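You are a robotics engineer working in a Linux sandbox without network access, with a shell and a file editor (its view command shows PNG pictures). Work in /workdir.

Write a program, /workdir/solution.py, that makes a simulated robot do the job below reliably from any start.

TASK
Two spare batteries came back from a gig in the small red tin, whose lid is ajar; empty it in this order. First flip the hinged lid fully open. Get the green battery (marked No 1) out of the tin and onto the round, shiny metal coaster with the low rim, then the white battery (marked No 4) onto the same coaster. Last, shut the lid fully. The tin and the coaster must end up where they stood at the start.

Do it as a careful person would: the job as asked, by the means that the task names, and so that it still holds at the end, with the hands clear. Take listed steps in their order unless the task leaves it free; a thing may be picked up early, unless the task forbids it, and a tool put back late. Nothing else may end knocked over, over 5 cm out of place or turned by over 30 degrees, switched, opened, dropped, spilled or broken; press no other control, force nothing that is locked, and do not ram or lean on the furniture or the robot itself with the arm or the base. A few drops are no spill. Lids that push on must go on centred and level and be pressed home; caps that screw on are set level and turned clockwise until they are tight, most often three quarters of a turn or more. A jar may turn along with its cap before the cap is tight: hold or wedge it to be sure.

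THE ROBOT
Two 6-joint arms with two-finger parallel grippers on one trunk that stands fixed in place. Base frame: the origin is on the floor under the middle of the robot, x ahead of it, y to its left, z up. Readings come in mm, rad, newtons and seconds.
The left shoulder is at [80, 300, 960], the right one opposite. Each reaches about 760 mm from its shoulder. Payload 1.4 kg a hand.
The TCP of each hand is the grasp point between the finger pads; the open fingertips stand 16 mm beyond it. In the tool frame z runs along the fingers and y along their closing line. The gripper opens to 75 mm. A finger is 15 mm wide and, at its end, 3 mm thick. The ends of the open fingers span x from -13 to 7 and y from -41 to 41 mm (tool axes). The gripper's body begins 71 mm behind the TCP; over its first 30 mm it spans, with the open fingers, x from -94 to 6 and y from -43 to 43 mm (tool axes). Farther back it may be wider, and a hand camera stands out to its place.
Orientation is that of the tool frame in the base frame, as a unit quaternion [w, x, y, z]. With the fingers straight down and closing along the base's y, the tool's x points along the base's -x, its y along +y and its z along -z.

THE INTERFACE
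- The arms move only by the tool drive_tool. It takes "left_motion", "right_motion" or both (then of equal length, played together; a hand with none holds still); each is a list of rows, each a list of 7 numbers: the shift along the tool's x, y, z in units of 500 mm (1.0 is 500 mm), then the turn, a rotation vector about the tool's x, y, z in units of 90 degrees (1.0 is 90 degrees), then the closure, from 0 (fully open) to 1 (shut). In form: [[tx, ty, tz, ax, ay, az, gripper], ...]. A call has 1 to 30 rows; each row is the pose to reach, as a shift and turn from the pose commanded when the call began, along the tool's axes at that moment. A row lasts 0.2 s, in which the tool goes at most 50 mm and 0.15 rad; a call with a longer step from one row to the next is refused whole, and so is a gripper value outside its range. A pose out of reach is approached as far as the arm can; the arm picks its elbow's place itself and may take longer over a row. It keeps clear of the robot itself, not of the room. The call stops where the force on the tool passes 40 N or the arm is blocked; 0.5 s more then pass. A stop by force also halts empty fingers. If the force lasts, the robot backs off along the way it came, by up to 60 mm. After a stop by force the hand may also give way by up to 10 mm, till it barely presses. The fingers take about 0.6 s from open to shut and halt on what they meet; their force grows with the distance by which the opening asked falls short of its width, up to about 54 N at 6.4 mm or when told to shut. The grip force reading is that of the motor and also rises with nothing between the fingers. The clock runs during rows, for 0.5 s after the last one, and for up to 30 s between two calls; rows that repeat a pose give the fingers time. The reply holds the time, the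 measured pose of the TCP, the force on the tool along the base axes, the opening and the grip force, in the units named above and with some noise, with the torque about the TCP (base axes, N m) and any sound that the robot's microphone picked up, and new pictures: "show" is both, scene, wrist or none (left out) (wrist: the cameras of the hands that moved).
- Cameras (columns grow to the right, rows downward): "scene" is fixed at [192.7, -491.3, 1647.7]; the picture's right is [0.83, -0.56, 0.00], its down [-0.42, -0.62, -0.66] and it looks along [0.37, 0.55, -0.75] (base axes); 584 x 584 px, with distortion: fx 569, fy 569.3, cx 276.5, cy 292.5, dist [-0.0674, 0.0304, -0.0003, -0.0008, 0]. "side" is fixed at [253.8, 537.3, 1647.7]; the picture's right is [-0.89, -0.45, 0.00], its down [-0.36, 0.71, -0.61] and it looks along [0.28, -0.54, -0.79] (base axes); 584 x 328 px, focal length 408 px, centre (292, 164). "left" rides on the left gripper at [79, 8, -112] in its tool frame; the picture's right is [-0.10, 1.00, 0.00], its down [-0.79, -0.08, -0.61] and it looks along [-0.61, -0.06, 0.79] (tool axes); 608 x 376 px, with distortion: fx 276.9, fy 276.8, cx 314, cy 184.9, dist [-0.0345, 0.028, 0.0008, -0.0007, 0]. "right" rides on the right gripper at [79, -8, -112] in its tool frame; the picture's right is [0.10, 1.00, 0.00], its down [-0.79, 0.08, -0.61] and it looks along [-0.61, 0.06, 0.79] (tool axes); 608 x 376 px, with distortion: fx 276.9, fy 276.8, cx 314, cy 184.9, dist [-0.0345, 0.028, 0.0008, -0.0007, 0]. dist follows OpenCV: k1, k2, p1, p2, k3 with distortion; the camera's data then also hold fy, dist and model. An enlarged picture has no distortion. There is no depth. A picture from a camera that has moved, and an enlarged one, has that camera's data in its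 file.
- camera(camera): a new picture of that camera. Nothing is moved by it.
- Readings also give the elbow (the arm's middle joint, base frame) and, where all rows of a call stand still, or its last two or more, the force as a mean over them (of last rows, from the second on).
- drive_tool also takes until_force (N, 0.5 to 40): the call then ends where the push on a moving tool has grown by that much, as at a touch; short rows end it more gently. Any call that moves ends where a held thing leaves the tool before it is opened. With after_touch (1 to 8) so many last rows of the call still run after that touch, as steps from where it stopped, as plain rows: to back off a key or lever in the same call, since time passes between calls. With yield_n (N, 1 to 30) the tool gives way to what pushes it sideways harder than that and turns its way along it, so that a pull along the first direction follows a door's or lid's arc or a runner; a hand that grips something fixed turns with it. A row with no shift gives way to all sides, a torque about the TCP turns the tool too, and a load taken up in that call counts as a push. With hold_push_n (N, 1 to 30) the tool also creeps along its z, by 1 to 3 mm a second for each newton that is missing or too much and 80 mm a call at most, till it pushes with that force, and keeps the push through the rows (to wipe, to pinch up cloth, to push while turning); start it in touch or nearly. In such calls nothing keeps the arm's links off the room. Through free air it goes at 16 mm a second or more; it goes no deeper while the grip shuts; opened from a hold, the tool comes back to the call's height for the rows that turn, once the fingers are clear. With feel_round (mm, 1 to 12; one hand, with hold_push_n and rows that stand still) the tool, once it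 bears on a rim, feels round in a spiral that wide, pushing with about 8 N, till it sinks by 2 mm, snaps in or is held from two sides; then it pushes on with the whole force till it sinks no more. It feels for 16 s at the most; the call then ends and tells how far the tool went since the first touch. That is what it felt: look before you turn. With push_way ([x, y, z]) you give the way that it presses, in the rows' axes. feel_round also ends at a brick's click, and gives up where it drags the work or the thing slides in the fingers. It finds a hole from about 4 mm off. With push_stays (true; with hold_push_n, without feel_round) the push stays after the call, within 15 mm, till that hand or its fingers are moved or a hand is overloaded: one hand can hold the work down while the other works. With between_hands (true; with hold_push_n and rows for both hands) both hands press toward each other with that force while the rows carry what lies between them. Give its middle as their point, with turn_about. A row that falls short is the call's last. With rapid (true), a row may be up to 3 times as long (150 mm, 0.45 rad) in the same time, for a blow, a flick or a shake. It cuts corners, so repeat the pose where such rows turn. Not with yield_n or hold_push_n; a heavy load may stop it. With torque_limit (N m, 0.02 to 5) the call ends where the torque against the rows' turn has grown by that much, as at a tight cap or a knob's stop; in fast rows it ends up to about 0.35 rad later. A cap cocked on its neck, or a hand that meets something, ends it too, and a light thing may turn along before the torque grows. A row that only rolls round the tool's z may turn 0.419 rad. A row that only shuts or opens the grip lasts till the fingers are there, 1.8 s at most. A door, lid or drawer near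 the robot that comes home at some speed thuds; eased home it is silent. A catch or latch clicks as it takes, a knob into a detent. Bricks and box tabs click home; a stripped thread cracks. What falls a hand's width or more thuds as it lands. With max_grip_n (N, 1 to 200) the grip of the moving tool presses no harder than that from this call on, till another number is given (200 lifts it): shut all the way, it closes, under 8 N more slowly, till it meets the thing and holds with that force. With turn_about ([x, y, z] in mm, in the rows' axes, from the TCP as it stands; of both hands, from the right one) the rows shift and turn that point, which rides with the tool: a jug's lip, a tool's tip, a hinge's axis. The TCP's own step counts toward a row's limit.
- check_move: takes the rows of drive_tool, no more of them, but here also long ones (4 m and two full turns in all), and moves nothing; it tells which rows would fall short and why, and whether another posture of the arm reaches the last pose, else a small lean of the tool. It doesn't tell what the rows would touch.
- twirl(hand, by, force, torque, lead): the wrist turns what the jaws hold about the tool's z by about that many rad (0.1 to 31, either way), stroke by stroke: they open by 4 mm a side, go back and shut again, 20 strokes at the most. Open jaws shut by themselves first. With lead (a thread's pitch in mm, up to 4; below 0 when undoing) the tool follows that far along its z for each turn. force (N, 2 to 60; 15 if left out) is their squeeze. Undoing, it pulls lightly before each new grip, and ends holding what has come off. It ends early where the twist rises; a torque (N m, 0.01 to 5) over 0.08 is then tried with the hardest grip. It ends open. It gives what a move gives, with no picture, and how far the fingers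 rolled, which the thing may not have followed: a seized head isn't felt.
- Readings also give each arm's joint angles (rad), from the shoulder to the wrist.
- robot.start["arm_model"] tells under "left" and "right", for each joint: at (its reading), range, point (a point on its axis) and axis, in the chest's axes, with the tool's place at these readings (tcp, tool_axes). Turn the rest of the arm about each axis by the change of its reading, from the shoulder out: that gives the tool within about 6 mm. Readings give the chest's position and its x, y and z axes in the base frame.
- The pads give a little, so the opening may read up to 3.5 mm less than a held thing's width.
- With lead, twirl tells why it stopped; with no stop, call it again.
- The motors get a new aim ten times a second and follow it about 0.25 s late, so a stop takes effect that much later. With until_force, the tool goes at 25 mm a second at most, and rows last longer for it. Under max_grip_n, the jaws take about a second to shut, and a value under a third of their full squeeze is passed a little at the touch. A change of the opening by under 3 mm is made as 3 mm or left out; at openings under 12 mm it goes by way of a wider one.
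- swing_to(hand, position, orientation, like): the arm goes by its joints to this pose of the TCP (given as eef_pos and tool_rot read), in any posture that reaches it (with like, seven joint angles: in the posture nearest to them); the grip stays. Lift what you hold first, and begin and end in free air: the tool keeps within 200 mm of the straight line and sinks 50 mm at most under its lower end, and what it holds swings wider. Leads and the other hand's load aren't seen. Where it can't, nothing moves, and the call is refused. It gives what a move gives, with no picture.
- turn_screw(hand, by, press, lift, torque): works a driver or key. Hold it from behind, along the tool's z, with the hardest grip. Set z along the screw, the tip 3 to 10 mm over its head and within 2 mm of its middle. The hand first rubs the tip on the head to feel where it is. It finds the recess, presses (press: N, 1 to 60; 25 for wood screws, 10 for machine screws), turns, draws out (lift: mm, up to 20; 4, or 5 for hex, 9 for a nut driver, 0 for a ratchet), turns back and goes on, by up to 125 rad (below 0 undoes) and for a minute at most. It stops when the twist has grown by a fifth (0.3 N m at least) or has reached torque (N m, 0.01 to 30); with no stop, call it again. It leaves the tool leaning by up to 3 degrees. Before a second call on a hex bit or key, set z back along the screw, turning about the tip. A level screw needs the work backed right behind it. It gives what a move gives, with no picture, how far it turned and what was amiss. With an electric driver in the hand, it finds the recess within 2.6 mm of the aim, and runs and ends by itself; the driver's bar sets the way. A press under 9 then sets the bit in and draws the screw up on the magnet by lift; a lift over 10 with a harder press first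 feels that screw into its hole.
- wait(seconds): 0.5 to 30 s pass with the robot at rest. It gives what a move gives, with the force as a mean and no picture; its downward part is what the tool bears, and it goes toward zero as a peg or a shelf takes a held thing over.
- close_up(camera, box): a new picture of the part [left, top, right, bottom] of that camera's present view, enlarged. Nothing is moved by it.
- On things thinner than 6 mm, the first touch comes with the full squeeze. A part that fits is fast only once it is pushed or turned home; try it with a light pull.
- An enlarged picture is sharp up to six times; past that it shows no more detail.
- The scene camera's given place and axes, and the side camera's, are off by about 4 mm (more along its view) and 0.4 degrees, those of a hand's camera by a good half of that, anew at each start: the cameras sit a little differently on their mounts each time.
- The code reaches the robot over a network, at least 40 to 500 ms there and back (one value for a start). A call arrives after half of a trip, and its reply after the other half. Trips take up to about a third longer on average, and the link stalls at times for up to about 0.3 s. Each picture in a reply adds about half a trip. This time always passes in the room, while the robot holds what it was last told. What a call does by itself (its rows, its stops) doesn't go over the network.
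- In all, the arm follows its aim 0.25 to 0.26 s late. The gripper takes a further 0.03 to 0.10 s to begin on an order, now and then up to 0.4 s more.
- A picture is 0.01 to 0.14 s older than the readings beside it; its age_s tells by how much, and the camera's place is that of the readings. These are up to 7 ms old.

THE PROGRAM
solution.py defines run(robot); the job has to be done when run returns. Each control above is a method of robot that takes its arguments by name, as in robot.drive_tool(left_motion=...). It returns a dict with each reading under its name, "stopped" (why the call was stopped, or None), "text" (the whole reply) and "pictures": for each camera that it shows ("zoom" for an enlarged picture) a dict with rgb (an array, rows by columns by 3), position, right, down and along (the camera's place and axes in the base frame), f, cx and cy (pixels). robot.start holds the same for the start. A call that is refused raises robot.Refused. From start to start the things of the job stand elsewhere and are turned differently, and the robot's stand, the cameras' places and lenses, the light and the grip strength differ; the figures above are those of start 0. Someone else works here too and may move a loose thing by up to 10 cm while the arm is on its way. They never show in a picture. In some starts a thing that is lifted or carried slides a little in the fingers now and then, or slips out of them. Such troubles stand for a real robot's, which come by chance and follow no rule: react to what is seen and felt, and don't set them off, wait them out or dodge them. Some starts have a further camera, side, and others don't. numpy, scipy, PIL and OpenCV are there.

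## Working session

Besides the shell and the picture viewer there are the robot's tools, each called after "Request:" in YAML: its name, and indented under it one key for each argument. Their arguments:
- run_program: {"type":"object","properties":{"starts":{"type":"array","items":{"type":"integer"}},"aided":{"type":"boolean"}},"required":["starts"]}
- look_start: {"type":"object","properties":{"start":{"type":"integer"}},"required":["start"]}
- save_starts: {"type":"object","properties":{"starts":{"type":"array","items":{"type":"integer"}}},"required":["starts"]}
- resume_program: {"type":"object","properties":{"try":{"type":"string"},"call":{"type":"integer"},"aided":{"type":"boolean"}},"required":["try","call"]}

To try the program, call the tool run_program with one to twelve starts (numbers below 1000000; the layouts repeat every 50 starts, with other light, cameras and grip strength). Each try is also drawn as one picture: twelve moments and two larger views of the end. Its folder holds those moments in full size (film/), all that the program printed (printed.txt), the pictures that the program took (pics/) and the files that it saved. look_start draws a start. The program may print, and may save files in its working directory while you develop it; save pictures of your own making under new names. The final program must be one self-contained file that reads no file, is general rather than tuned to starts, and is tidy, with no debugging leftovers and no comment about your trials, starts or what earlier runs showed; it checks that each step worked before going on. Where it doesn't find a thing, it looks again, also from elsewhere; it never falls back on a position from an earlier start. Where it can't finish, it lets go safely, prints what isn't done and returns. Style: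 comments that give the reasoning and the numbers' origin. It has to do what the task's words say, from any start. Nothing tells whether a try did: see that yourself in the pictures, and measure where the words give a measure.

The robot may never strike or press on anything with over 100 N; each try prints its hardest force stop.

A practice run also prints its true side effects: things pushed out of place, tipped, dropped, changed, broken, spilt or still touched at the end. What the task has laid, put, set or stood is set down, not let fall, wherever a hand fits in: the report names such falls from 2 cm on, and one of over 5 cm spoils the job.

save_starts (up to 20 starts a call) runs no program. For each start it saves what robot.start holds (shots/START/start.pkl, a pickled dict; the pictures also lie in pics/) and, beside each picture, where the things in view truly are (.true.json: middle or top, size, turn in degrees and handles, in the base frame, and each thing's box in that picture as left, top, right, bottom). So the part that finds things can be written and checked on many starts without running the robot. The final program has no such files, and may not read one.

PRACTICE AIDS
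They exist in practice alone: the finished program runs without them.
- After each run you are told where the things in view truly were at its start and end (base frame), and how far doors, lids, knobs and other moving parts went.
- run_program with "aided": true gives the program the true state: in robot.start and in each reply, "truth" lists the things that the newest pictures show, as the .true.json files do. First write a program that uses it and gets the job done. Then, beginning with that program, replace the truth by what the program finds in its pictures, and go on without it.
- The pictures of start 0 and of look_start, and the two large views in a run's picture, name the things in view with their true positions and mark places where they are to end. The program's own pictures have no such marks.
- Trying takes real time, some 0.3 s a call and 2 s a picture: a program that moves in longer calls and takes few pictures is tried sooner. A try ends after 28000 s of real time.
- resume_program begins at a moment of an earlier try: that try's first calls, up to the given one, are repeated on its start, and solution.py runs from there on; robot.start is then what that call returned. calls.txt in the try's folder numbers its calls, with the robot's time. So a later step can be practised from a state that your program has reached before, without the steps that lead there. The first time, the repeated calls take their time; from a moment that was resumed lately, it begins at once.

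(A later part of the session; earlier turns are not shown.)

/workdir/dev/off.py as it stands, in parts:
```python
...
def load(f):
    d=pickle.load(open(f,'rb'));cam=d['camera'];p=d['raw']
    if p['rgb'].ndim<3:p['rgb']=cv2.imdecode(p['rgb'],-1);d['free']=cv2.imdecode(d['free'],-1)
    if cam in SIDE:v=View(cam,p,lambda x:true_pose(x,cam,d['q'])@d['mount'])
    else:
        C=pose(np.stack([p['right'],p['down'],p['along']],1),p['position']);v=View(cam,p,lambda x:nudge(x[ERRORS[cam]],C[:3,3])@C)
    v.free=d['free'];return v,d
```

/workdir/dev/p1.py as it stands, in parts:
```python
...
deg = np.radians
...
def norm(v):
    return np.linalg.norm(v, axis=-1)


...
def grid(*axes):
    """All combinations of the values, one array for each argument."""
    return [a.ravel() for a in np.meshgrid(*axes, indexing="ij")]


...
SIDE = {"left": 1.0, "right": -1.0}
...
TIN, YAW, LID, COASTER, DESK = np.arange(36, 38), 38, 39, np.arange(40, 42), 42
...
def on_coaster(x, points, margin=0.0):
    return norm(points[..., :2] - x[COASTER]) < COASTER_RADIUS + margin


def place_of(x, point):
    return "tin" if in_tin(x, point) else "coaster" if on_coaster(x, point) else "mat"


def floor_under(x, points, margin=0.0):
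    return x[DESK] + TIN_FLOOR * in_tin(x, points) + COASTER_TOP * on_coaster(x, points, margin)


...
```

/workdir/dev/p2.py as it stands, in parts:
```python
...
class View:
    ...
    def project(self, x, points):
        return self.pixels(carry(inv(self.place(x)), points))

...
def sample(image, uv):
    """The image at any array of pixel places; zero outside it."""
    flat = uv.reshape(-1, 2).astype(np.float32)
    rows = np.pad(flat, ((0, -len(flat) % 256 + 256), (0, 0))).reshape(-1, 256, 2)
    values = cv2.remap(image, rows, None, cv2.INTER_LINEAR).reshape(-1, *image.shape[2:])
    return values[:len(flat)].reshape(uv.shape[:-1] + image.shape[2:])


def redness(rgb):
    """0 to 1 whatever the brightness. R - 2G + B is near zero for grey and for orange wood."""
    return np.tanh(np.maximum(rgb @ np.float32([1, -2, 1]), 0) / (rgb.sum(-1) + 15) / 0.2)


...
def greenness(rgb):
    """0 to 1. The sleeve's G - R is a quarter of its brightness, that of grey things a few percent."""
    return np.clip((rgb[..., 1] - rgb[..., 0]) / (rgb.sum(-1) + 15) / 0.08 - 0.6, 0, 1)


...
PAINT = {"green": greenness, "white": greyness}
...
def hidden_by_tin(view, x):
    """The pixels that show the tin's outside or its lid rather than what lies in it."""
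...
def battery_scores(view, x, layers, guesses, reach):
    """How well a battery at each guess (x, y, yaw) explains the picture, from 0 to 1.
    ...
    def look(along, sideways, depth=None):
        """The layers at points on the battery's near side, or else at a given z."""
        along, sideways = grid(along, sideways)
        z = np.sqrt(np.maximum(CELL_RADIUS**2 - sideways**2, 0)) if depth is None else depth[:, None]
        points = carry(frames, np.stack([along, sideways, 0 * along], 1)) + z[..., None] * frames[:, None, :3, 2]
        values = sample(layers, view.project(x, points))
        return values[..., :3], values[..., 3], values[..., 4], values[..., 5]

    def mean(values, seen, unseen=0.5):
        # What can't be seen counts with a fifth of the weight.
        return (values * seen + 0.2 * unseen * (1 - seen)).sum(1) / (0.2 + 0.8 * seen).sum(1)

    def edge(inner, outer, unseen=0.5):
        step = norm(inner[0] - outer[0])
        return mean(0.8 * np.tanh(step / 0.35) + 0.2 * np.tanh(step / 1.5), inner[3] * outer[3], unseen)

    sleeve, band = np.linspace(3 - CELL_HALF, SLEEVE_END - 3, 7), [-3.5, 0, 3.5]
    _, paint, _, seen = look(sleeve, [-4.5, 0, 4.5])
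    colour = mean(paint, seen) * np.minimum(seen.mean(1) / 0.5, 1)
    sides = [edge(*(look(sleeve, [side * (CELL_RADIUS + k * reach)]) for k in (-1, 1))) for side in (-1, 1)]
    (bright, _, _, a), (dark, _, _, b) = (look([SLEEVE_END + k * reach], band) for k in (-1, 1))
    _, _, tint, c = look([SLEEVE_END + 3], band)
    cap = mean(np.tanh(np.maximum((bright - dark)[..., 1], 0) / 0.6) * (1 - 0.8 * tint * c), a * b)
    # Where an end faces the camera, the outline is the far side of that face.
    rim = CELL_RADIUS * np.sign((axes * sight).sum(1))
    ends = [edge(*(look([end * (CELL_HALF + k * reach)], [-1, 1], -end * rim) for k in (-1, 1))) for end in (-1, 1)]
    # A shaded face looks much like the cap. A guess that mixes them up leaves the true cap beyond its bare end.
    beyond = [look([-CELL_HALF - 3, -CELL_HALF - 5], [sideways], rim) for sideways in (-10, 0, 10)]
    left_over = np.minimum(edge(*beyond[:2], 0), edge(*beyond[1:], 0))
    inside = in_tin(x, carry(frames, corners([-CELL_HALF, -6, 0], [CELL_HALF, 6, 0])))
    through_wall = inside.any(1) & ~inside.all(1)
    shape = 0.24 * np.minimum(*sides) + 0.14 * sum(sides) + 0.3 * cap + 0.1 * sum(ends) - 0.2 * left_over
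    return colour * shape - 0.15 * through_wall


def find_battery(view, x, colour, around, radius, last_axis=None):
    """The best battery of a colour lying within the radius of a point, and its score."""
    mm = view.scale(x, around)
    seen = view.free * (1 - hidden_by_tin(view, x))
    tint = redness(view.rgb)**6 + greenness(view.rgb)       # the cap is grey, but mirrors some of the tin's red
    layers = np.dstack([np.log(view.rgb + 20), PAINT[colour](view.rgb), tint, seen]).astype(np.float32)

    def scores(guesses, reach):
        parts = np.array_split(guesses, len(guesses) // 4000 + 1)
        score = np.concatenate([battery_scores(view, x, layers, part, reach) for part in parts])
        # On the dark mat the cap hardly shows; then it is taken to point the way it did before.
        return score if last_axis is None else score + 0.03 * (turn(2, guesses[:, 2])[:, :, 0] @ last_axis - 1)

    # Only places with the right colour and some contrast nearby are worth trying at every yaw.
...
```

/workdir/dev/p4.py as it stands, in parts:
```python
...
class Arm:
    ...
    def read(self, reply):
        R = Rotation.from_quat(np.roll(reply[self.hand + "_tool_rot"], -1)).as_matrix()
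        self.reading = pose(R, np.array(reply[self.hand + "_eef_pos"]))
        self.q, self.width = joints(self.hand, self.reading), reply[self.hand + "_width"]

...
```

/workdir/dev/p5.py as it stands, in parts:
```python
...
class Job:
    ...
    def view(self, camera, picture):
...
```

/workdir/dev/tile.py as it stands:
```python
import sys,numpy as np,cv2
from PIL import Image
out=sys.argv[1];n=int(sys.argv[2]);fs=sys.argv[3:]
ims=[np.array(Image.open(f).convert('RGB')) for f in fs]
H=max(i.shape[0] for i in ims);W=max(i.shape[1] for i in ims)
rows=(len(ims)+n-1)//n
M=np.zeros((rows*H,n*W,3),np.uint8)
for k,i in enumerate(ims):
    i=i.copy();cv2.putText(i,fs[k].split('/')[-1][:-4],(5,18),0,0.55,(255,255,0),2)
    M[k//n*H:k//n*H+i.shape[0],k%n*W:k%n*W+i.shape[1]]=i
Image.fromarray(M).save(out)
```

View /tmp/a.png

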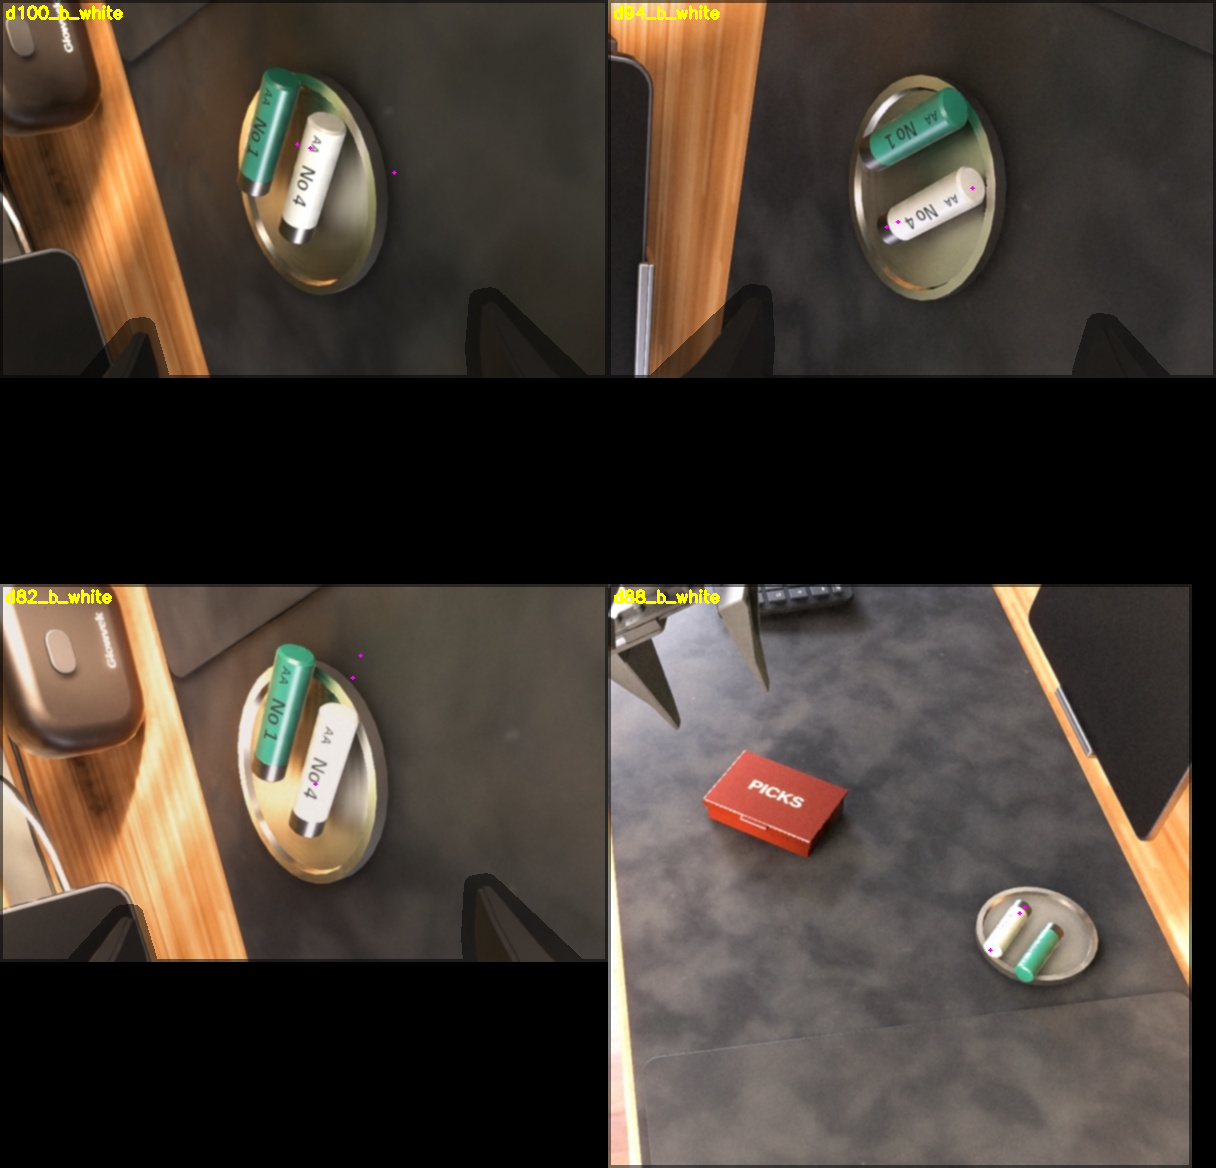

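```bash
cd /workdir/dev; cat t_b3.py; cat off.py; cat base.py; sed -n '1,/^def tin_parts/p' p2.py; ls ../runs/*/v*.pkl | wc -l; df -h /workdir | tail -1
```

```text
exec(open('off.py').read())
src=open('p2.py').read()
a=src.index('def battery_scores');b=src.index('def find_battery')
exec(src[a:b].replace("    return colour * shape","    if len(guesses)<3:print('colour',colour.round(2),'sides',np.round(sides,2).T.ravel(),'cap',cap.round(2),'ends',np.round(ends,2).T.ravel(),'left',left_over,through_wall)\n    return colour * shape"))
np.set_printoptions(precision=2)
for f in sys.argv[1:]:
    v,d=load(f'../runs/{f}.pkl');x=d['x']
    seen=v.free*(1-hidden_by_tin(v,x))
    layers=np.dstack([np.log(v.rgb+20),PAINT[d['colour']](v.rgb),redness(v.rgb)**6+greenness(v.rgb),seen]).astype(np.float32)
    c,ax,s=d['found']
    print(f,battery_scores(v,x,layers,np.array([[c[0],c[1],np.arctan2(ax[1],ax[0])]]),1.0))
# offline helpers
import pickle,json,glob,time,sys,os
for f in('p1','p2','p3'):exec(open(f'/workdir/dev/{f}.py').read())
np.set_printoptions(suppress=True,linewidth=200,precision=1)
def load(f):
    d=pickle.load(open(f,'rb'));cam=d['camera'];p=d['raw']
    if p['rgb'].ndim<3:p['rgb']=cv2.imdecode(p['rgb'],-1);d['free']=cv2.imdecode(d['free'],-1)
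    if cam in SIDE:v=View(cam,p,lambda x:true_pose(x,cam,d['q'])@d['mount'])
    else:
        C=pose(np.stack([p['right'],p['down'],p['along']],1),p['position']);v=View(cam,p,lambda x:nudge(x[ERRORS[cam]],C[:3,3])@C)
    v.free=d['free'];return v,d
import numpy as np, cv2, pickle, time
from scipy.spatial.transform import Rotation as Rot
def unit(v):
    v=np.asarray(v,float); return v/np.linalg.norm(v,axis=-1,keepdims=True)
def rotm(v): return Rot.from_rotvec(v).as_matrix()
def rotv(R): return Rot.from_matrix(R).as_rotvec()
def pose(R,p):
    T=np.eye(4);T[:3,:3]=R;T[:3,3]=p;return T
inv=np.linalg.inv
def readpose(r,h):
    q=r[h+'_tool_rot']; return pose(Rot.from_quat([q[1],q[2],q[3],q[0]]).as_matrix(),r[h+'_eef_pos'])
DOWN=np.diag([-1.,1,-1])
def orient(az,tilt,roll=0):
    az,tilt,roll=np.radians([az,tilt,roll])
    return rotm([0,0,az])@rotm([0,-tilt,0])@DOWN@rotm([0,0,roll])
def fk(model,q,chest):
    T=pose(np.array(model['tool_axes']).T,model['tcp'])
    for i in reversed(range(7)):
        if i==2: continue
        R=rotm(unit(model['axis'][i])*(q[i]-model['at'][i])); p=np.array(model['point'][i])
        T=pose(R,p-R@p)@T
    T[:3,3]+=chest
    return T
class Arm:
    def __init__(s,robot,h):
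        s.r=robot;s.h=h;s.last=robot.start;s.cmd=readpose(robot.start,h);s.g=0.;s.log=[]
    def meas(s): return readpose(s.last,s.h)
    def go(s,T,g=None,step=30,hold=0,**kw):
        if g is None: g=s.g
        D=inv(s.cmd)@T; w=rotv(D[:3,:3]); d=D[:3,3]
        n=int(max(1,np.ceil(np.linalg.norm(d)/step),np.ceil(np.linalg.norm(w)/0.14)))
        assert n+hold<=30,n
        rows=[list(d*k/n/500)+list(w*k/n/(np.pi/2))+[g] for k in range(1,n+1)]
        rows+=[rows[-1]]*hold
        assert all(ok(s.h,s.cmd@pose(rotm(w*k/n),d*k/n)) for k in range(1,n+1)),('reach',T[:3,3],ik(s.h,T))
        r=s.r.drive_tool(**{s.h+'_motion':[[float(x) for x in row] for row in rows]},**kw)
        s.last=r;s.cmd=T.copy();s.g=g
        E=inv(T)@s.meas()
        print(s.h,'go',np.round(T[:3,3],1),'err',np.round(s.meas()[:3,3]-T[:3,3],1),'rot',np.round(np.degrees(T[:3,:3]@rotv(E[:3,:3])),1),'F',r[s.h+'_force'],'w',r[s.h+'_width'],'stop',r['stopped'],'t',r['t'])
        return r
def ik(h,T):
    T=np.asarray(T);R=T[...,:3,:3];p=T[...,:3,3]
    W=p+R@np.array([-44.,0,-166.2])-np.array([60,300 if h=='left' else -300,960.])
    az=np.arctan2(W[...,1],W[...,0]);c,s=np.cos(az),np.sin(az);o=np.zeros_like(c)
    rad=np.stack([c,s,o],-1);lat=np.stack([-s,c,o],-1);up=np.array([0,0,1.])
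    z=R[...,2];x=R[...,0]
    side=np.arcsin(np.clip((z*lat).sum(-1),-1,1));ph=np.arctan2((z*rad).sum(-1),z[...,2])%(2*np.pi)
    r=np.hypot(W[...,0],W[...,1])-20-74.1*np.sin(ph);hh=W[...,2]-74.1*np.cos(ph)
    d=np.hypot(r,hh);line=np.arctan2(r,hh);a,b=264.,252.2
    q2=line-np.arccos(np.clip((a*a+d*d-b*b)/(2*a*d),-1,1))
    q3=line+np.arccos(np.clip((b*b+d*d-a*a)/(2*b*d),-1,1))-q2+0.24
    q4=ph-q2-q3
    x0=np.cos(ph)[...,None]*rad-np.sin(ph)[...,None]*up
    q6=np.arctan2((x*np.cross(z,x0)).sum(-1),(x*x0).sum(-1))
    return np.stack([az,q2,q3,q4,side,q6],-1),a+b-d
def ok(h,T):
    q,sl=ik(h,T)
    return (sl>1)&(np.abs(q[...,3])<1.5)&(np.abs(q[...,4])<1.5)&(np.abs(q[...,5])<2.02)&(q[...,2]<3)

# ------------------------------------------------------------------------------- vision

class View:
    """A picture without distortion, and its camera's pose as a function of the state."""

    def __init__(self, camera, picture, place):
        self.camera, self.place = camera, place
        self.f, self.centre = picture["f"], np.array([picture["cx"], picture["cy"]])
        rgb = np.ascontiguousarray(picture["rgb"])
        if "dist" in picture:
            ideal = np.array([[self.f, 0, self.centre[0]], [0, self.f, self.centre[1]], [0, 0, 1]])
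            real = ideal.copy()
            real[1, 1] = picture["fy"]
            rgb = cv2.undistort(rgb, real, np.array(picture["dist"], float), None, ideal)
        self.rgb = cv2.GaussianBlur(rgb.astype(np.float32), (0, 0), 0.8)
        self.free = np.zeros(rgb.shape[:2], np.uint8)      # 1 where the picture can be used
        self.free[3:-3, 3:-3] = 1

    def pixels(self, local):
        return self.centre + self.f * local[..., :2] / np.maximum(local[..., 2:], 1.0)

    def project(self, x, points):
        return self.pixels(carry(inv(self.place(x)), points))

    def rays(self, x, uv):
        """The camera's place and the directions through the pixels, in the base frame."""
        C = self.place(x)
        return C[:3, 3], np.concatenate([(uv - self.centre) / self.f, np.ones_like(uv[..., :1])], -1) @ C[:3, :3].T

    def scale(self, x, point):
        """Pixels to the mm at a point."""
        return self.f / max(carry(inv(self.place(x)), point[None])[0, 2], 50.0)

    def usable(self, uv):
        return sample(self.free, uv) > 0

    def without(self, bodies):
        """The view less what some convex bodies (corners in the camera's frame) cover, and 2 mm around them."""
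        view = copy.copy(self)
        view.free = self.free.copy()
        for body in bodies:
            outline = cv2.convexHull(np.clip(self.pixels(body), -1e4, 1e4).astype(np.int32))
            cv2.fillConvexPoly(view.free, outline, 0)
            cv2.polylines(view.free, [outline], True, 0, 1 + int(4 * self.f / max(body[:, 2].max(), 100)))
        return view


def sample(image, uv):
    """The image at any array of pixel places; zero outside it."""
    flat = uv.reshape(-1, 2).astype(np.float32)
    rows = np.pad(flat, ((0, -len(flat) % 256 + 256), (0, 0))).reshape(-1, 256, 2)
    values = cv2.remap(image, rows, None, cv2.INTER_LINEAR).reshape(-1, *image.shape[2:])
    return values[:len(flat)].reshape(uv.shape[:-1] + image.shape[2:])


def redness(rgb):
    """0 to 1 whatever the brightness. R - 2G + B is near zero for grey and for orange wood."""
    return np.tanh(np.maximum(rgb @ np.float32([1, -2, 1]), 0) / (rgb.sum(-1) + 15) / 0.2)


def gradients(rgb):
    """Relative change of each colour along the columns and the rows."""
    log = np.log(rgb + 20)
    return cv2.Sobel(log, -1, 1, 0) / 8, cv2.Sobel(log, -1, 0, 1) / 8


def calibrate_mount(hand, views):
    """The camera's true place on the hand, from where the open fingers show in its pictures.

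    The mount is off by some 2 mm, which is most of the play in the grasp. The fingers stay
    put while the background changes, so their edges add up over the pictures.
    """
    # The straight parts of a finger's outline (ends in the tool frame, number of points).
    edges = [((6.5, 40.4, 14), (6.5, 44.7, -10), 14), ((6.5, 46.7, -16), (6.5, 59.6, -46), 14),
             ((-8.5, 37.8, 14), (-50, 39.8, -35), 16), ((5.8, 38.3, 16), (5.8, 40.7, 16), 3)]
    mount = camera_mount(hand)
    lines = [carry(inv(mount), np.linspace(a, b, n) * [1, side, 1]) for a, b, n in edges for side in (-1, 1)]
    slopes = [gradients(view.rgb) for view in views]
    best = np.zeros(3)
    for step in (0.6, 0.15):
        across = np.arange(-10, 11) * step
        shifts = best + np.stack(grid(across, across, np.arange(-4, 5) * 3 * step), 1)
        score = 0
        for (view, (du, dv)), points in itertools.product(zip(views, slopes), lines):
            tu, tv = unit(view.pixels(points[-1]) - view.pixels(points[0])).astype(np.float32)
            score += sample(np.sqrt(norm(du * tv - dv * tu)), view.pixels(points - shifts[:, None])).sum(1)
        best = shifts[score.argmax()]
    return mount @ pose(np.eye(3), best)


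def top_view(view, x, height, step=2.0):
    """The picture laid flat on a level plane over the part of the desk that is in reach."""
    xs, ys = np.arange(300, 960, step), np.arange(-450, 450, step)
    places = np.stack(grid(xs, ys, [x[DESK] + height]), 1).reshape(len(xs), len(ys), 3)
    uv = view.project(x, places)
    return sample(view.rgb, uv), view.usable(uv), places


def peaks(score, places, count, apart):
    """The best places of a score map as (score, x and y), at least `apart` mm from each other."""
    score, found = score.copy(), []
    for _ in range(count):
        best = np.unravel_index(score.argmax(), score.shape)
        found.append((float(score[best]), places[best][:2]))
        score[norm(places - places[best]) < apart] = -np.inf
    return found


def tin_candidates(view, x):
    """Red patches of the tin's size with a surround that is not red (unlike the floor)."""
    rgb, seen, places = top_view(view, x, 20.0)
    red = redness(rgb) * seen
    # The surround is the band from 70 to 100 mm out.
    surround = (cv2.blur(red, (100, 100)) - 0.49 * cv2.blur(red, (70, 70))) / 0.51
    score = cv2.GaussianBlur(red, (0, 0), 12) - 1.5 * surround
    return [peak for peak in peaks(score, places, 3, 80) if peak[0] > 0.12]


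def coaster_candidates(view, x):
    """Places with an edge all around them at the coaster's radius."""
    rgb, seen, places = top_view(view, x, COASTER_TOP)
    du, dv = gradients(rgb)
    seen = cv2.erode(seen.astype(np.uint8), np.ones((3, 3)))
    score = np.zeros(seen.shape, np.float32)
    for out_x, out_y, _ in circle(1.0, 0, 32).astype(np.float32):
        across, along = norm(dv * out_x + du * out_y), norm(du * out_x - dv * out_y)
        edge = cv2.dilate(np.tanh(np.maximum(across - 2 * along, 0) / 0.1) * seen, np.ones((2, 2)))
        reach = (COASTER_RADIUS - 1) / 2.0
        score += cv2.warpAffine(edge, np.float32([[1, 0, -reach * out_y], [0, 1, -reach * out_x]]), edge.shape[::-1])
    return [peak for peak in peaks(score / 32, places, 3, 40) if peak[0] > 0.3]


def hits_box(frame, box, origin, directions):
    """Whether each ray passes through a box that stands in the given frame."""
    back = inv(frame)
    start, ways = back[:3, :3] @ origin + back[:3, 3], directions @ back[:3, :3].T + 1e-12
    near, far = (box[0] - start) / ways, (box[1] - start) / ways
    return np.minimum(near, far).max(-1) < np.maximum(near, far).min(-1)


def tin_parts(x):
2101
/dev/vda        252G  3.5G   78G   5% /
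```

```bash
cd /workdir/dev; sed -n '/^def greenness/,/^PAINT/p' p2.py; cat > t_b4.py <<'EOF'
exec(open('off.py').read())
import re
files=[]
for f in sorted(glob.glob('../runs/0[1-9]*/v*.pkl')):
    d=pickle.load(open(f,'rb'))
    if d.get('tag')=='battery' and d.get('truth') and 'around' in d:files.append(f)
print(len(files))
pickle.dump(files,open('/tmp/bfiles.pkl','wb'))
d=pickle.load(open(files[-1],'rb'))
print(d.keys());print([t for t in d['truth'] if 'batt' in t['name'] or 'coaster' in t['name'] or 'tin' in t['name']])
EOF
python3 t_b4.py
```

```text
def greenness(rgb):
    """0 to 1. The sleeve's G - R is a quarter of its brightness, that of grey things a few percent."""
    return np.clip((rgb[..., 1] - rgb[..., 0]) / (rgb.sum(-1) + 15) / 0.08 - 0.6, 0, 1)


def greyness(rgb):
    """0 to 1: no colour beyond a camera's cast. White is told from grey by its dark cap."""
    return np.clip(2.2 - np.ptp(rgb, axis=-1) / (rgb.max(-1) + 10) / 0.18, 0, 1)


PAINT = {"green": greenness, "white": greyness}
698
dict_keys(['camera', 'raw', 'free', 'x', 'P', 'lids', 'tag', 'batteries', 'truth', 'colour', 'around', 'radius', 'last_axis', 'found'])
[{'name': 'pick tin lid', 'centre': [566.0, 97.0, 954.0], 'handles': [[547.0, 72.0, 954.0]], 'moves': 'turns', 'axis': [-0.79, 0.62, 0.0], 'pivot': [588.0, 125.0, 954.0], 'now': -0.0, 'shut_open': [0.0, 115.0]}, {'name': 'rechargeable battery', 'centre': [728.0, -76.0, 948.0], 'size': [14.0, 50.0, 14.0], 'yaw': -44.0, 'tilt': 28, 'foot_top_z': [939.0, 958.0]}, {'name': 'metal coaster', 'centre': [734.0, -53.0, 937.0], 'size': [86.0, 86.0, 8.0], 'yaw': 117.0, 'tilt': 0, 'foot_top_z': [933.0, 941.0]}, {'name': 'rechargeable battery', 'centre': [713.0, -52.0, 948.0], 'size': [14.0, 50.0, 14.0], 'yaw': -43.0, 'tilt': 28, 'foot_top_z':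 [939.0, 958.0]}, {'name': 'pick tin', 'centre': [568.0, 99.0, 943.0], 'size': [90.0, 60.0, 20.0], 'yaw': -38.0, 'tilt': 0, 'foot_top_z': [933.0, 953.0]}]
```

```bash
cd /workdir/dev; cat > t_b4.py <<'EOF'
exec(open('off.py').read())
cv2.setNumThreads(1)
files=pickle.load(open('/tmp/bfiles.pkl','rb'))
def truth_of(v,d):
    x=d['x'];tr=d['truth'];ar=d['around']
    co=[t for t in tr if t['name']=='metal coaster'];ti=[t for t in tr if t['name']=='pick tin']
    offs=[]
    if co:offs.append((norm(ar[:2]-x[COASTER]),x[COASTER]-co[0]['centre'][:2]))
    if ti:offs.append((norm(ar[:2]-x[TIN]),x[TIN]-ti[0]['centre'][:2]))
    if not offs:return None
    off=min(offs,key=lambda o:o[0])[1]
    out=[]
    for t in tr:
        if 'battery' in t['name']:
            c=np.array(t['centre'][:2])+off;c=np.r_[c,floor_under(x,c)+7]
            pts=c+np.stack(grid(*[np.arange(-4,5,2.)]*2,[0]),1)
            g=greenness(sample(v.rgb,v.project(x,pts))).mean()
            out.append((c,g))
    return out
if __name__=='__main__':
    part,tag=int(sys.argv[1]),sys.argv[2];cols=sys.argv[3:] or ['white']
    res={}
    for f in files[part::2]:
        v,d=load(f)
        if d['colour'] not in cols or d['radius']>100 and v.camera in SIDE:continue
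        tr=truth_of(v,d)
        if tr is None:continue
        x=d['x'];known=d['batteries'].get(d['colour'])
        b,s=find_battery(v,x,d['colour'],d['around'],d['radius'],known[1] if known else None)
        mine=[c for c,g in tr if (g>0.35)==(d['colour']=='green') and norm(c[:2]-d['around'][:2])<d['radius']+3]
        err=min([norm(b.centre[:2]-c[:2]) for c in mine],default=99) if b else 999
        res[f]=(d['colour'],v.camera,place_of(x,d['around']),len(mine)>0,err,s)
    pickle.dump(res,open(f'/tmp/res_{tag}_{part}.pkl','wb'))
EOF
cat > t_b5.py <<'EOF'
import pickle,sys,numpy as np
r={}
for p in (0,1):r.update(pickle.load(open(f'/tmp/res_{sys.argv[1]}_{p}.pkl','rb')))
for col in('white','green'):
  for pl in('tin','coaster','mat'):
    v=[(f,*k) for f,k in r.items() if k[0]==col and k[2]==pl]
    if not v:continue
    good=np.array([k[6] for k in v if k[5]<4.5]);e=np.array([k[5] for k in v if k[5]<4.5])
    print(col,pl,len(v),'good',len(good),'scores pct',np.percentile(good,[0,5,25,50]).round(2),'err',np.percentile(e,[50,90]).round(1))
    for k in sorted(v,key=lambda k:-k[6]):
        if k[5]>=4.5 and (k[4] or k[6]>0.35):print('    ',k[0][8:],k[2],'present' if k[4] else 'absent','err %.0f score %.2f'%k[5:7])
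EOF
(time python3 t_b4.py 0 base) 2>&1 | tail -4 & python3 t_b4.py 1 base; wait; python3 t_b5.py base
```

```text
real	1m2.338s
user	1m1.498s
sys	0m0.276s
white tin 137 good 133 scores pct [0.74 0.77 0.82 0.87] err [0.9 1.6]
white coaster 105 good 90 scores pct [0.46 0.59 0.66 0.75] err [0.7 1.3]
     032_start57/v103.pkl left present err 23 score 0.68
     032_start57/v100.pkl left present err 22 score 0.66
     032_start94/v82.pkl left present err 21 score 0.59
     032_start94/v85.pkl left present err 21 score 0.58
     022_start1/v123.pkl right present err 9 score 0.53
     032_start52/v79.pkl right present err 12 score 0.52
     019_start48/v82.pkl right present err 13 score 0.49
     021_start3/v66.pkl right present err 15 score 0.46
     019_start48/v79.pkl right present err 27 score 0.46
     021_start3/v63.pkl right present err 14 score 0.46
     012_start0/v26.pkl left absent err 99 score 0.39
     011_start17/v28.pkl left absent err 99 score 0.36
white mat 35 good 33 scores pct [0.57 0.65 0.87 0.89] err [1.  3.3]
     014_start2/v52.pkl left present err 6 score 0.91
     032_start52/v82.pkl scene present err 5 score 0.74
```

```bash
cd /workdir/runs; python3 ../dev/tile.py /tmp/a.png 3 022_start1/d123_* 032_start52/d79_* 019_start48/d82_* 021_start3/d66_* 019_start48/d79_* 021_start3/d63_*; cd ../dev; cat > t_b6.py <<'EOF'
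exec(open('t_b4.py').read().split("if __name__")[0])
src=open('p2.py').read()
a=src.index('def battery_scores');b=src.index('def find_battery')
exec(src[a:b].replace("    return colour * shape","    if len(guesses)<3:print('    colour',colour.round(2),'sides',np.round(sides,2).T.ravel(),'cap',cap.round(2),'ends',np.round(ends,2).T.ravel(),'left',left_over,through_wall,end=' ')\n    return colour * shape"))
np.set_printoptions(precision=2)
for f in sys.argv[1:]:
    v,d=load(f'../runs/{f}.pkl');x=d['x'];print(f)
    seen=v.free*(1-hidden_by_tin(v,x))
    layers=np.dstack([np.log(v.rgb+20),PAINT[d['colour']](v.rgb),redness(v.rgb)**6+greenness(v.rgb),seen]).astype(np.float32)
    c,ax,s=d['found']
    print(battery_scores(v,x,layers,np.array([[c[0],c[1],np.arctan2(ax[1],ax[0])]]),1.0))
    c=[c for c,g in truth_of(v,d) if g<0.35][0];kn=d['batteries']['white'];yaw=np.arctan2(kn[1][1],kn[1][0])
    near=np.r_[c[:2],yaw]+np.stack(grid(*[np.arange(-4,5)*0.5]*2,deg(np.arange(-15,16,1.5))),1)
    g=near[battery_scores(v,x,layers,near,1.0).argmax()]
    print(battery_scores(v,x,layers,g[None],1.0),'known off',norm(kn[0]-c).round(1),'rgb',sample(v.rgb,v.project(x,np.array([[*(c[:2]-19*kn[1][:2]),c[2]+6]]))).round())
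EOF
python3 t_b6.py 032_start57/v100 032_start94/v82 022_start1/v123 032_start52/v79 019_start48/v82 021_start3/v66 019_start48/v79
```

```text
032_start57/v100
    colour [0.98] sides [0.68 0.85] cap [0.83] ends [0.19 0.84] left [0.18] [False] [0.68]
    colour [1.] sides [0.94 0.9 ] cap [0.8] ends [0.79 0.54] left [0.95] [False] [0.66] known off 0.5 rgb [[242. 235. 217.]]
032_start94/v82
    colour [0.97] sides [0.9 0.9] cap [0.64] ends [0.79 0.14] left [0.41] [False] [0.65]
    colour [1.] sides [0.93 0.73] cap [0.67] ends [0.41 0.48] left [0.81] [False] [0.54] known off 0.8 rgb [[239. 232. 229.]]
022_start1/v123
    colour [1.] sides [0.79 0.77] cap [0.01] ends [0.81 0.96] left [0.25] [False] [0.53]
    colour [0.99] sides [0.43 0.47] cap [0.9] ends [0.88 0.18] left [0.42] [False] [0.51] known off 1.9 rgb [[252. 253. 253.]]
032_start52/v79
    colour [0.95] sides [0.39 0.71] cap [0.86] ends [0.39 0.07] left [0.03] [False] [0.52]
    colour [0.94] sides [0.53 0.81] cap [0.71] ends [0.81 0.91] left [0.35] [False] [0.59] known off 0.5 rgb [[255. 255. 252.]]
019_start48/v82
    colour [1.] sides [0.75 0.74] cap [0.03] ends [0.94 0.04] left [0.03] [False] [0.49]
    colour [1.] sides [0.1  0.37] cap [0.81] ends [0.93 0.05] left [0.08] [False] [0.42] known off 6.1 rgb [[254. 254. 254.]]
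021_start3/v66
    colour [0.96] sides [0.47 0.54] cap [0.74] ends [0.04 0.1 ] left [0.03] [False] [0.46]
    colour [1.] sides [0.52 0.52] cap [0.57] ends [0.71 0.8 ] left [0.63] [False] [0.46] known off 2.4 rgb [[241. 245. 246.]]
019_start48/v79
    colour [1.] sides [0.53 0.52] cap [0.68] ends [0.09 0.05] left [0.14] [False] [0.46]
    colour [1.] sides [0.1  0.35] cap [0.83] ends [0.95 0.1 ] left [0.13] [False] [0.41] known off 6.1 rgb [[255. 255. 254.]]
```

View /tmp/a.png

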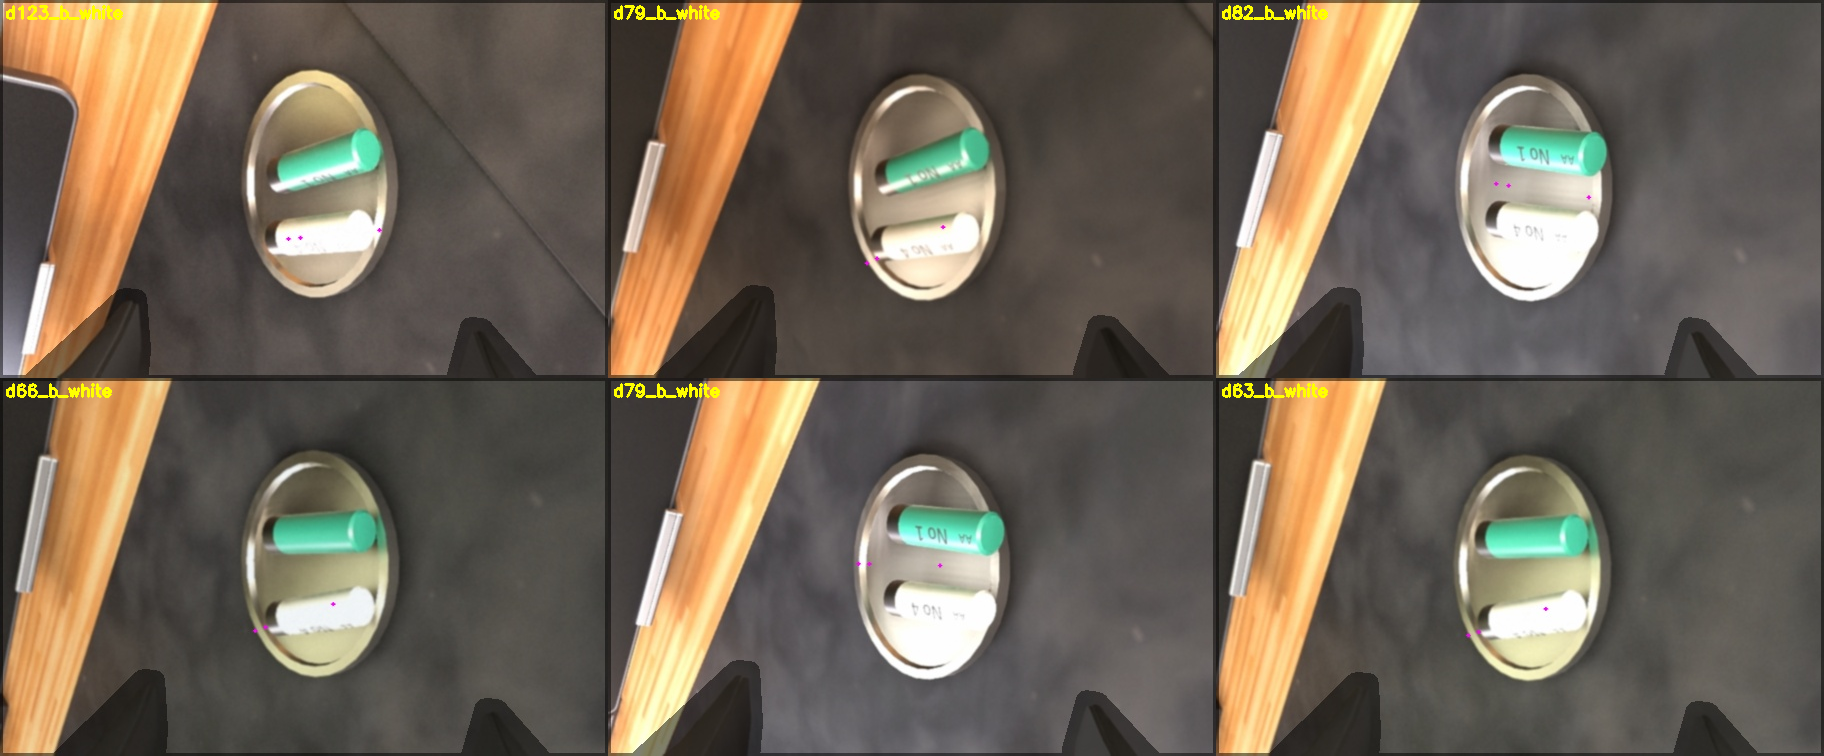

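```bash
cd /workdir/dev; mkdir -p old/v4; cp p?.py old/v4/; python3 - <<'EOF'
s=open('p2.py').read()
s=s.replace('''def greenness(rgb):
    """0 to 1. The sleeve's G - R is a quarter of its brightness, that of grey things a few percent."""
    return np.clip((rgb[..., 1] - rgb[..., 0]) / (rgb.sum(-1) + 15) / 0.08 - 0.6, 0, 1)


def greyness(rgb):
    """0 to 1: no colour beyond a camera's cast. White is told from grey by its dark cap."""
    return np.clip(2.2 - np.ptp(rgb, axis=-1) / (rgb.max(-1) + 10) / 0.18, 0, 1)


PAINT = {"green": greenness, "white": greyness}
''','''def greenness(rgb):
    """0 to 1. The sleeve's G - R is a quarter of its brightness, that of grey things a few percent."""
    return np.clip((rgb[..., 1] - rgb[..., 0]) / (rgb.sum(-1) + 15) / 0.08 - 0.6, 0, 1)


def whiteness(rgb, mm):
    """0 to 1: no colour beyond a camera's cast and, even in shade, half as bright as the brightest within 15 mm."""
    grey = np.clip(2.2 - np.ptp(rgb, axis=-1) / (rgb.max(-1) + 10) / 0.18, 0, 1)
    level = rgb.min(-1)
    brightest = cv2.dilate(level, np.ones([int(WW * mm)] * 2, np.uint8))
    return grey * np.clip((level / (brightest + 1) - W0) / W1, 0, 1)


WW,W0,W1=[float(v) for v in os.environ.get('W','30,0.3,0.3').split(',')]
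PAINT = {"green": lambda rgb,mm:greenness(rgb), "white": whiteness}
''')
s=s.replace("PAINT[colour](view.rgb)","PAINT[colour](view.rgb, mm)")
s=s.replace("0.2 * left_over","0.2 * left_over * ~on_coaster(x, centres)")
open('p2.py','w').write(s)
EOF
for W in 30,0.3,0.3 30,0.4,0.4; do export W; python3 t_b4.py 0 a & python3 t_b4.py 1 a; wait; echo $W; python3 t_b5.py a; done
```

```text
30,0.3,0.3
white tin 137 good 133 scores pct [0.62 0.67 0.72 0.78] err [1.2 2. ]
white coaster 105 good 87 scores pct [0.56 0.6  0.76 0.87] err [0.8 1.3]
     017_start0/v146.pkl right present err 13 score 0.69
     017_start0/v174.pkl right present err 14 score 0.69
     017_start0/v95.pkl right present err 14 score 0.69
     017_start0/v109.pkl right present err 14 score 0.69
     017_start0/v142.pkl right present err 13 score 0.68
     017_start0/v160.pkl right present err 14 score 0.68
     017_start0/v170.pkl right present err 14 score 0.68
     017_start0/v113.pkl right present err 14 score 0.68
     017_start0/v99.pkl right present err 14 score 0.68
     017_start0/v156.pkl right present err 14 score 0.67
     017_start0/v177.pkl right present err 12 score 0.66
     019_start48/v79.pkl right present err 24 score 0.56
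     019_start48/v82.pkl right present err 24 score 0.56
     012_start0/v26.pkl left absent err 99 score 0.39
     012_start0/v14.pkl left absent err 99 score 0.37
white mat 35 good 33 scores pct [0.64 0.74 0.87 0.89] err [1.  3.3]
     014_start2/v52.pkl left present err 7 score 0.91
     032_start52/v82.pkl scene present err 6 score 0.89
30,0.4,0.4
white tin 137 good 133 scores pct [0.52 0.56 0.61 0.68] err [1.3 2. ]
white coaster 105 good 98 scores pct [0.46 0.47 0.61 0.82] err [1.  1.4]
     019_start48/v82.pkl right present err 24 score 0.44
     019_start48/v79.pkl right present err 20 score 0.43
     012_start0/v14.pkl left absent err 99 score 0.39
     012_start0/v26.pkl left absent err 99 score 0.37
white mat 35 good 33 scores pct [0.56 0.72 0.87 0.88] err [1.  3.2]
     014_start2/v52.pkl left present err 6 score 0.90
     032_start52/v82.pkl scene present err 9 score 0.81
```

```bash
cd /workdir/dev; cp old/v4/p2.py p2.py; python3 - <<'EOF'
s=open('p2.py').read()
s=s.replace('''    _, paint, _, seen = look(sleeve, [-4.5, 0, 4.5])
    colour = mean(paint, seen) * np.minimum(seen.mean(1) / 0.5, 1)
''','''    shade, paint, _, seen = look(sleeve, [-4.5, 0, 4.5])
    colour = mean(paint, seen) * np.minimum(seen.mean(1) / 0.5, 1)
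    # Between its letters the sleeve is equally bright all along.
    level, shown = (v.reshape(-1, len(sleeve), 3).max(-1) for v in (shade.min(-1) * (seen > 0.9), seen > 0.9))
    patchy = np.tanh(((level.max(1, keepdims=True) - level) * shown).mean(1) / W1)
''')
s=s.replace("    return colour * shape -","    return colour * (shape - W0 * patchy) -")
s=s.replace("0.2 * left_over","0.2 * left_over * (1 - WW * on_coaster(x, centres))")
s=s.replace('PAINT = {','WW,W0,W1=[float(v) for v in os.environ["W"].split(",")]\nPAINT = {')
open('p2.py','w').write(s)
EOF
for W in 0.5,0.3,0.3 0,0.3,0.3 ; do export W; python3 t_b4.py 0 a & python3 t_b4.py 1 a; wait; echo $W; python3 t_b5.py a; done
```

```text
0.5,0.3,0.3
white tin 137 good 133 scores pct [0.7  0.72 0.78 0.83] err [0.9 1.5]
white coaster 105 good 100 scores pct [0.44 0.52 0.68 0.78] err [0.8 1.3]
     012_start0/v14.pkl left absent err 99 score 0.36
white mat 35 good 33 scores pct [0.6  0.68 0.87 0.88] err [1.  3.1]
     014_start2/v52.pkl left present err 6 score 0.89
     032_start52/v82.pkl scene present err 5 score 0.79
0,0.3,0.3
white tin 137 good 133 scores pct [0.7  0.72 0.78 0.83] err [0.9 1.5]
white coaster 105 good 97 scores pct [0.43 0.5  0.63 0.72] err [0.8 1.5]
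     032_start94/v82.pkl left present err 9 score 0.55
     032_start94/v85.pkl left present err 9 score 0.55
     022_start1/v123.pkl right present err 9 score 0.53
     012_start0/v14.pkl left absent err 99 score 0.36
white mat 35 good 33 scores pct [0.56 0.65 0.87 0.88] err [1.  3.1]
     014_start2/v52.pkl left present err 6 score 0.89
     032_start52/v82.pkl scene present err 6 score 0.72
```

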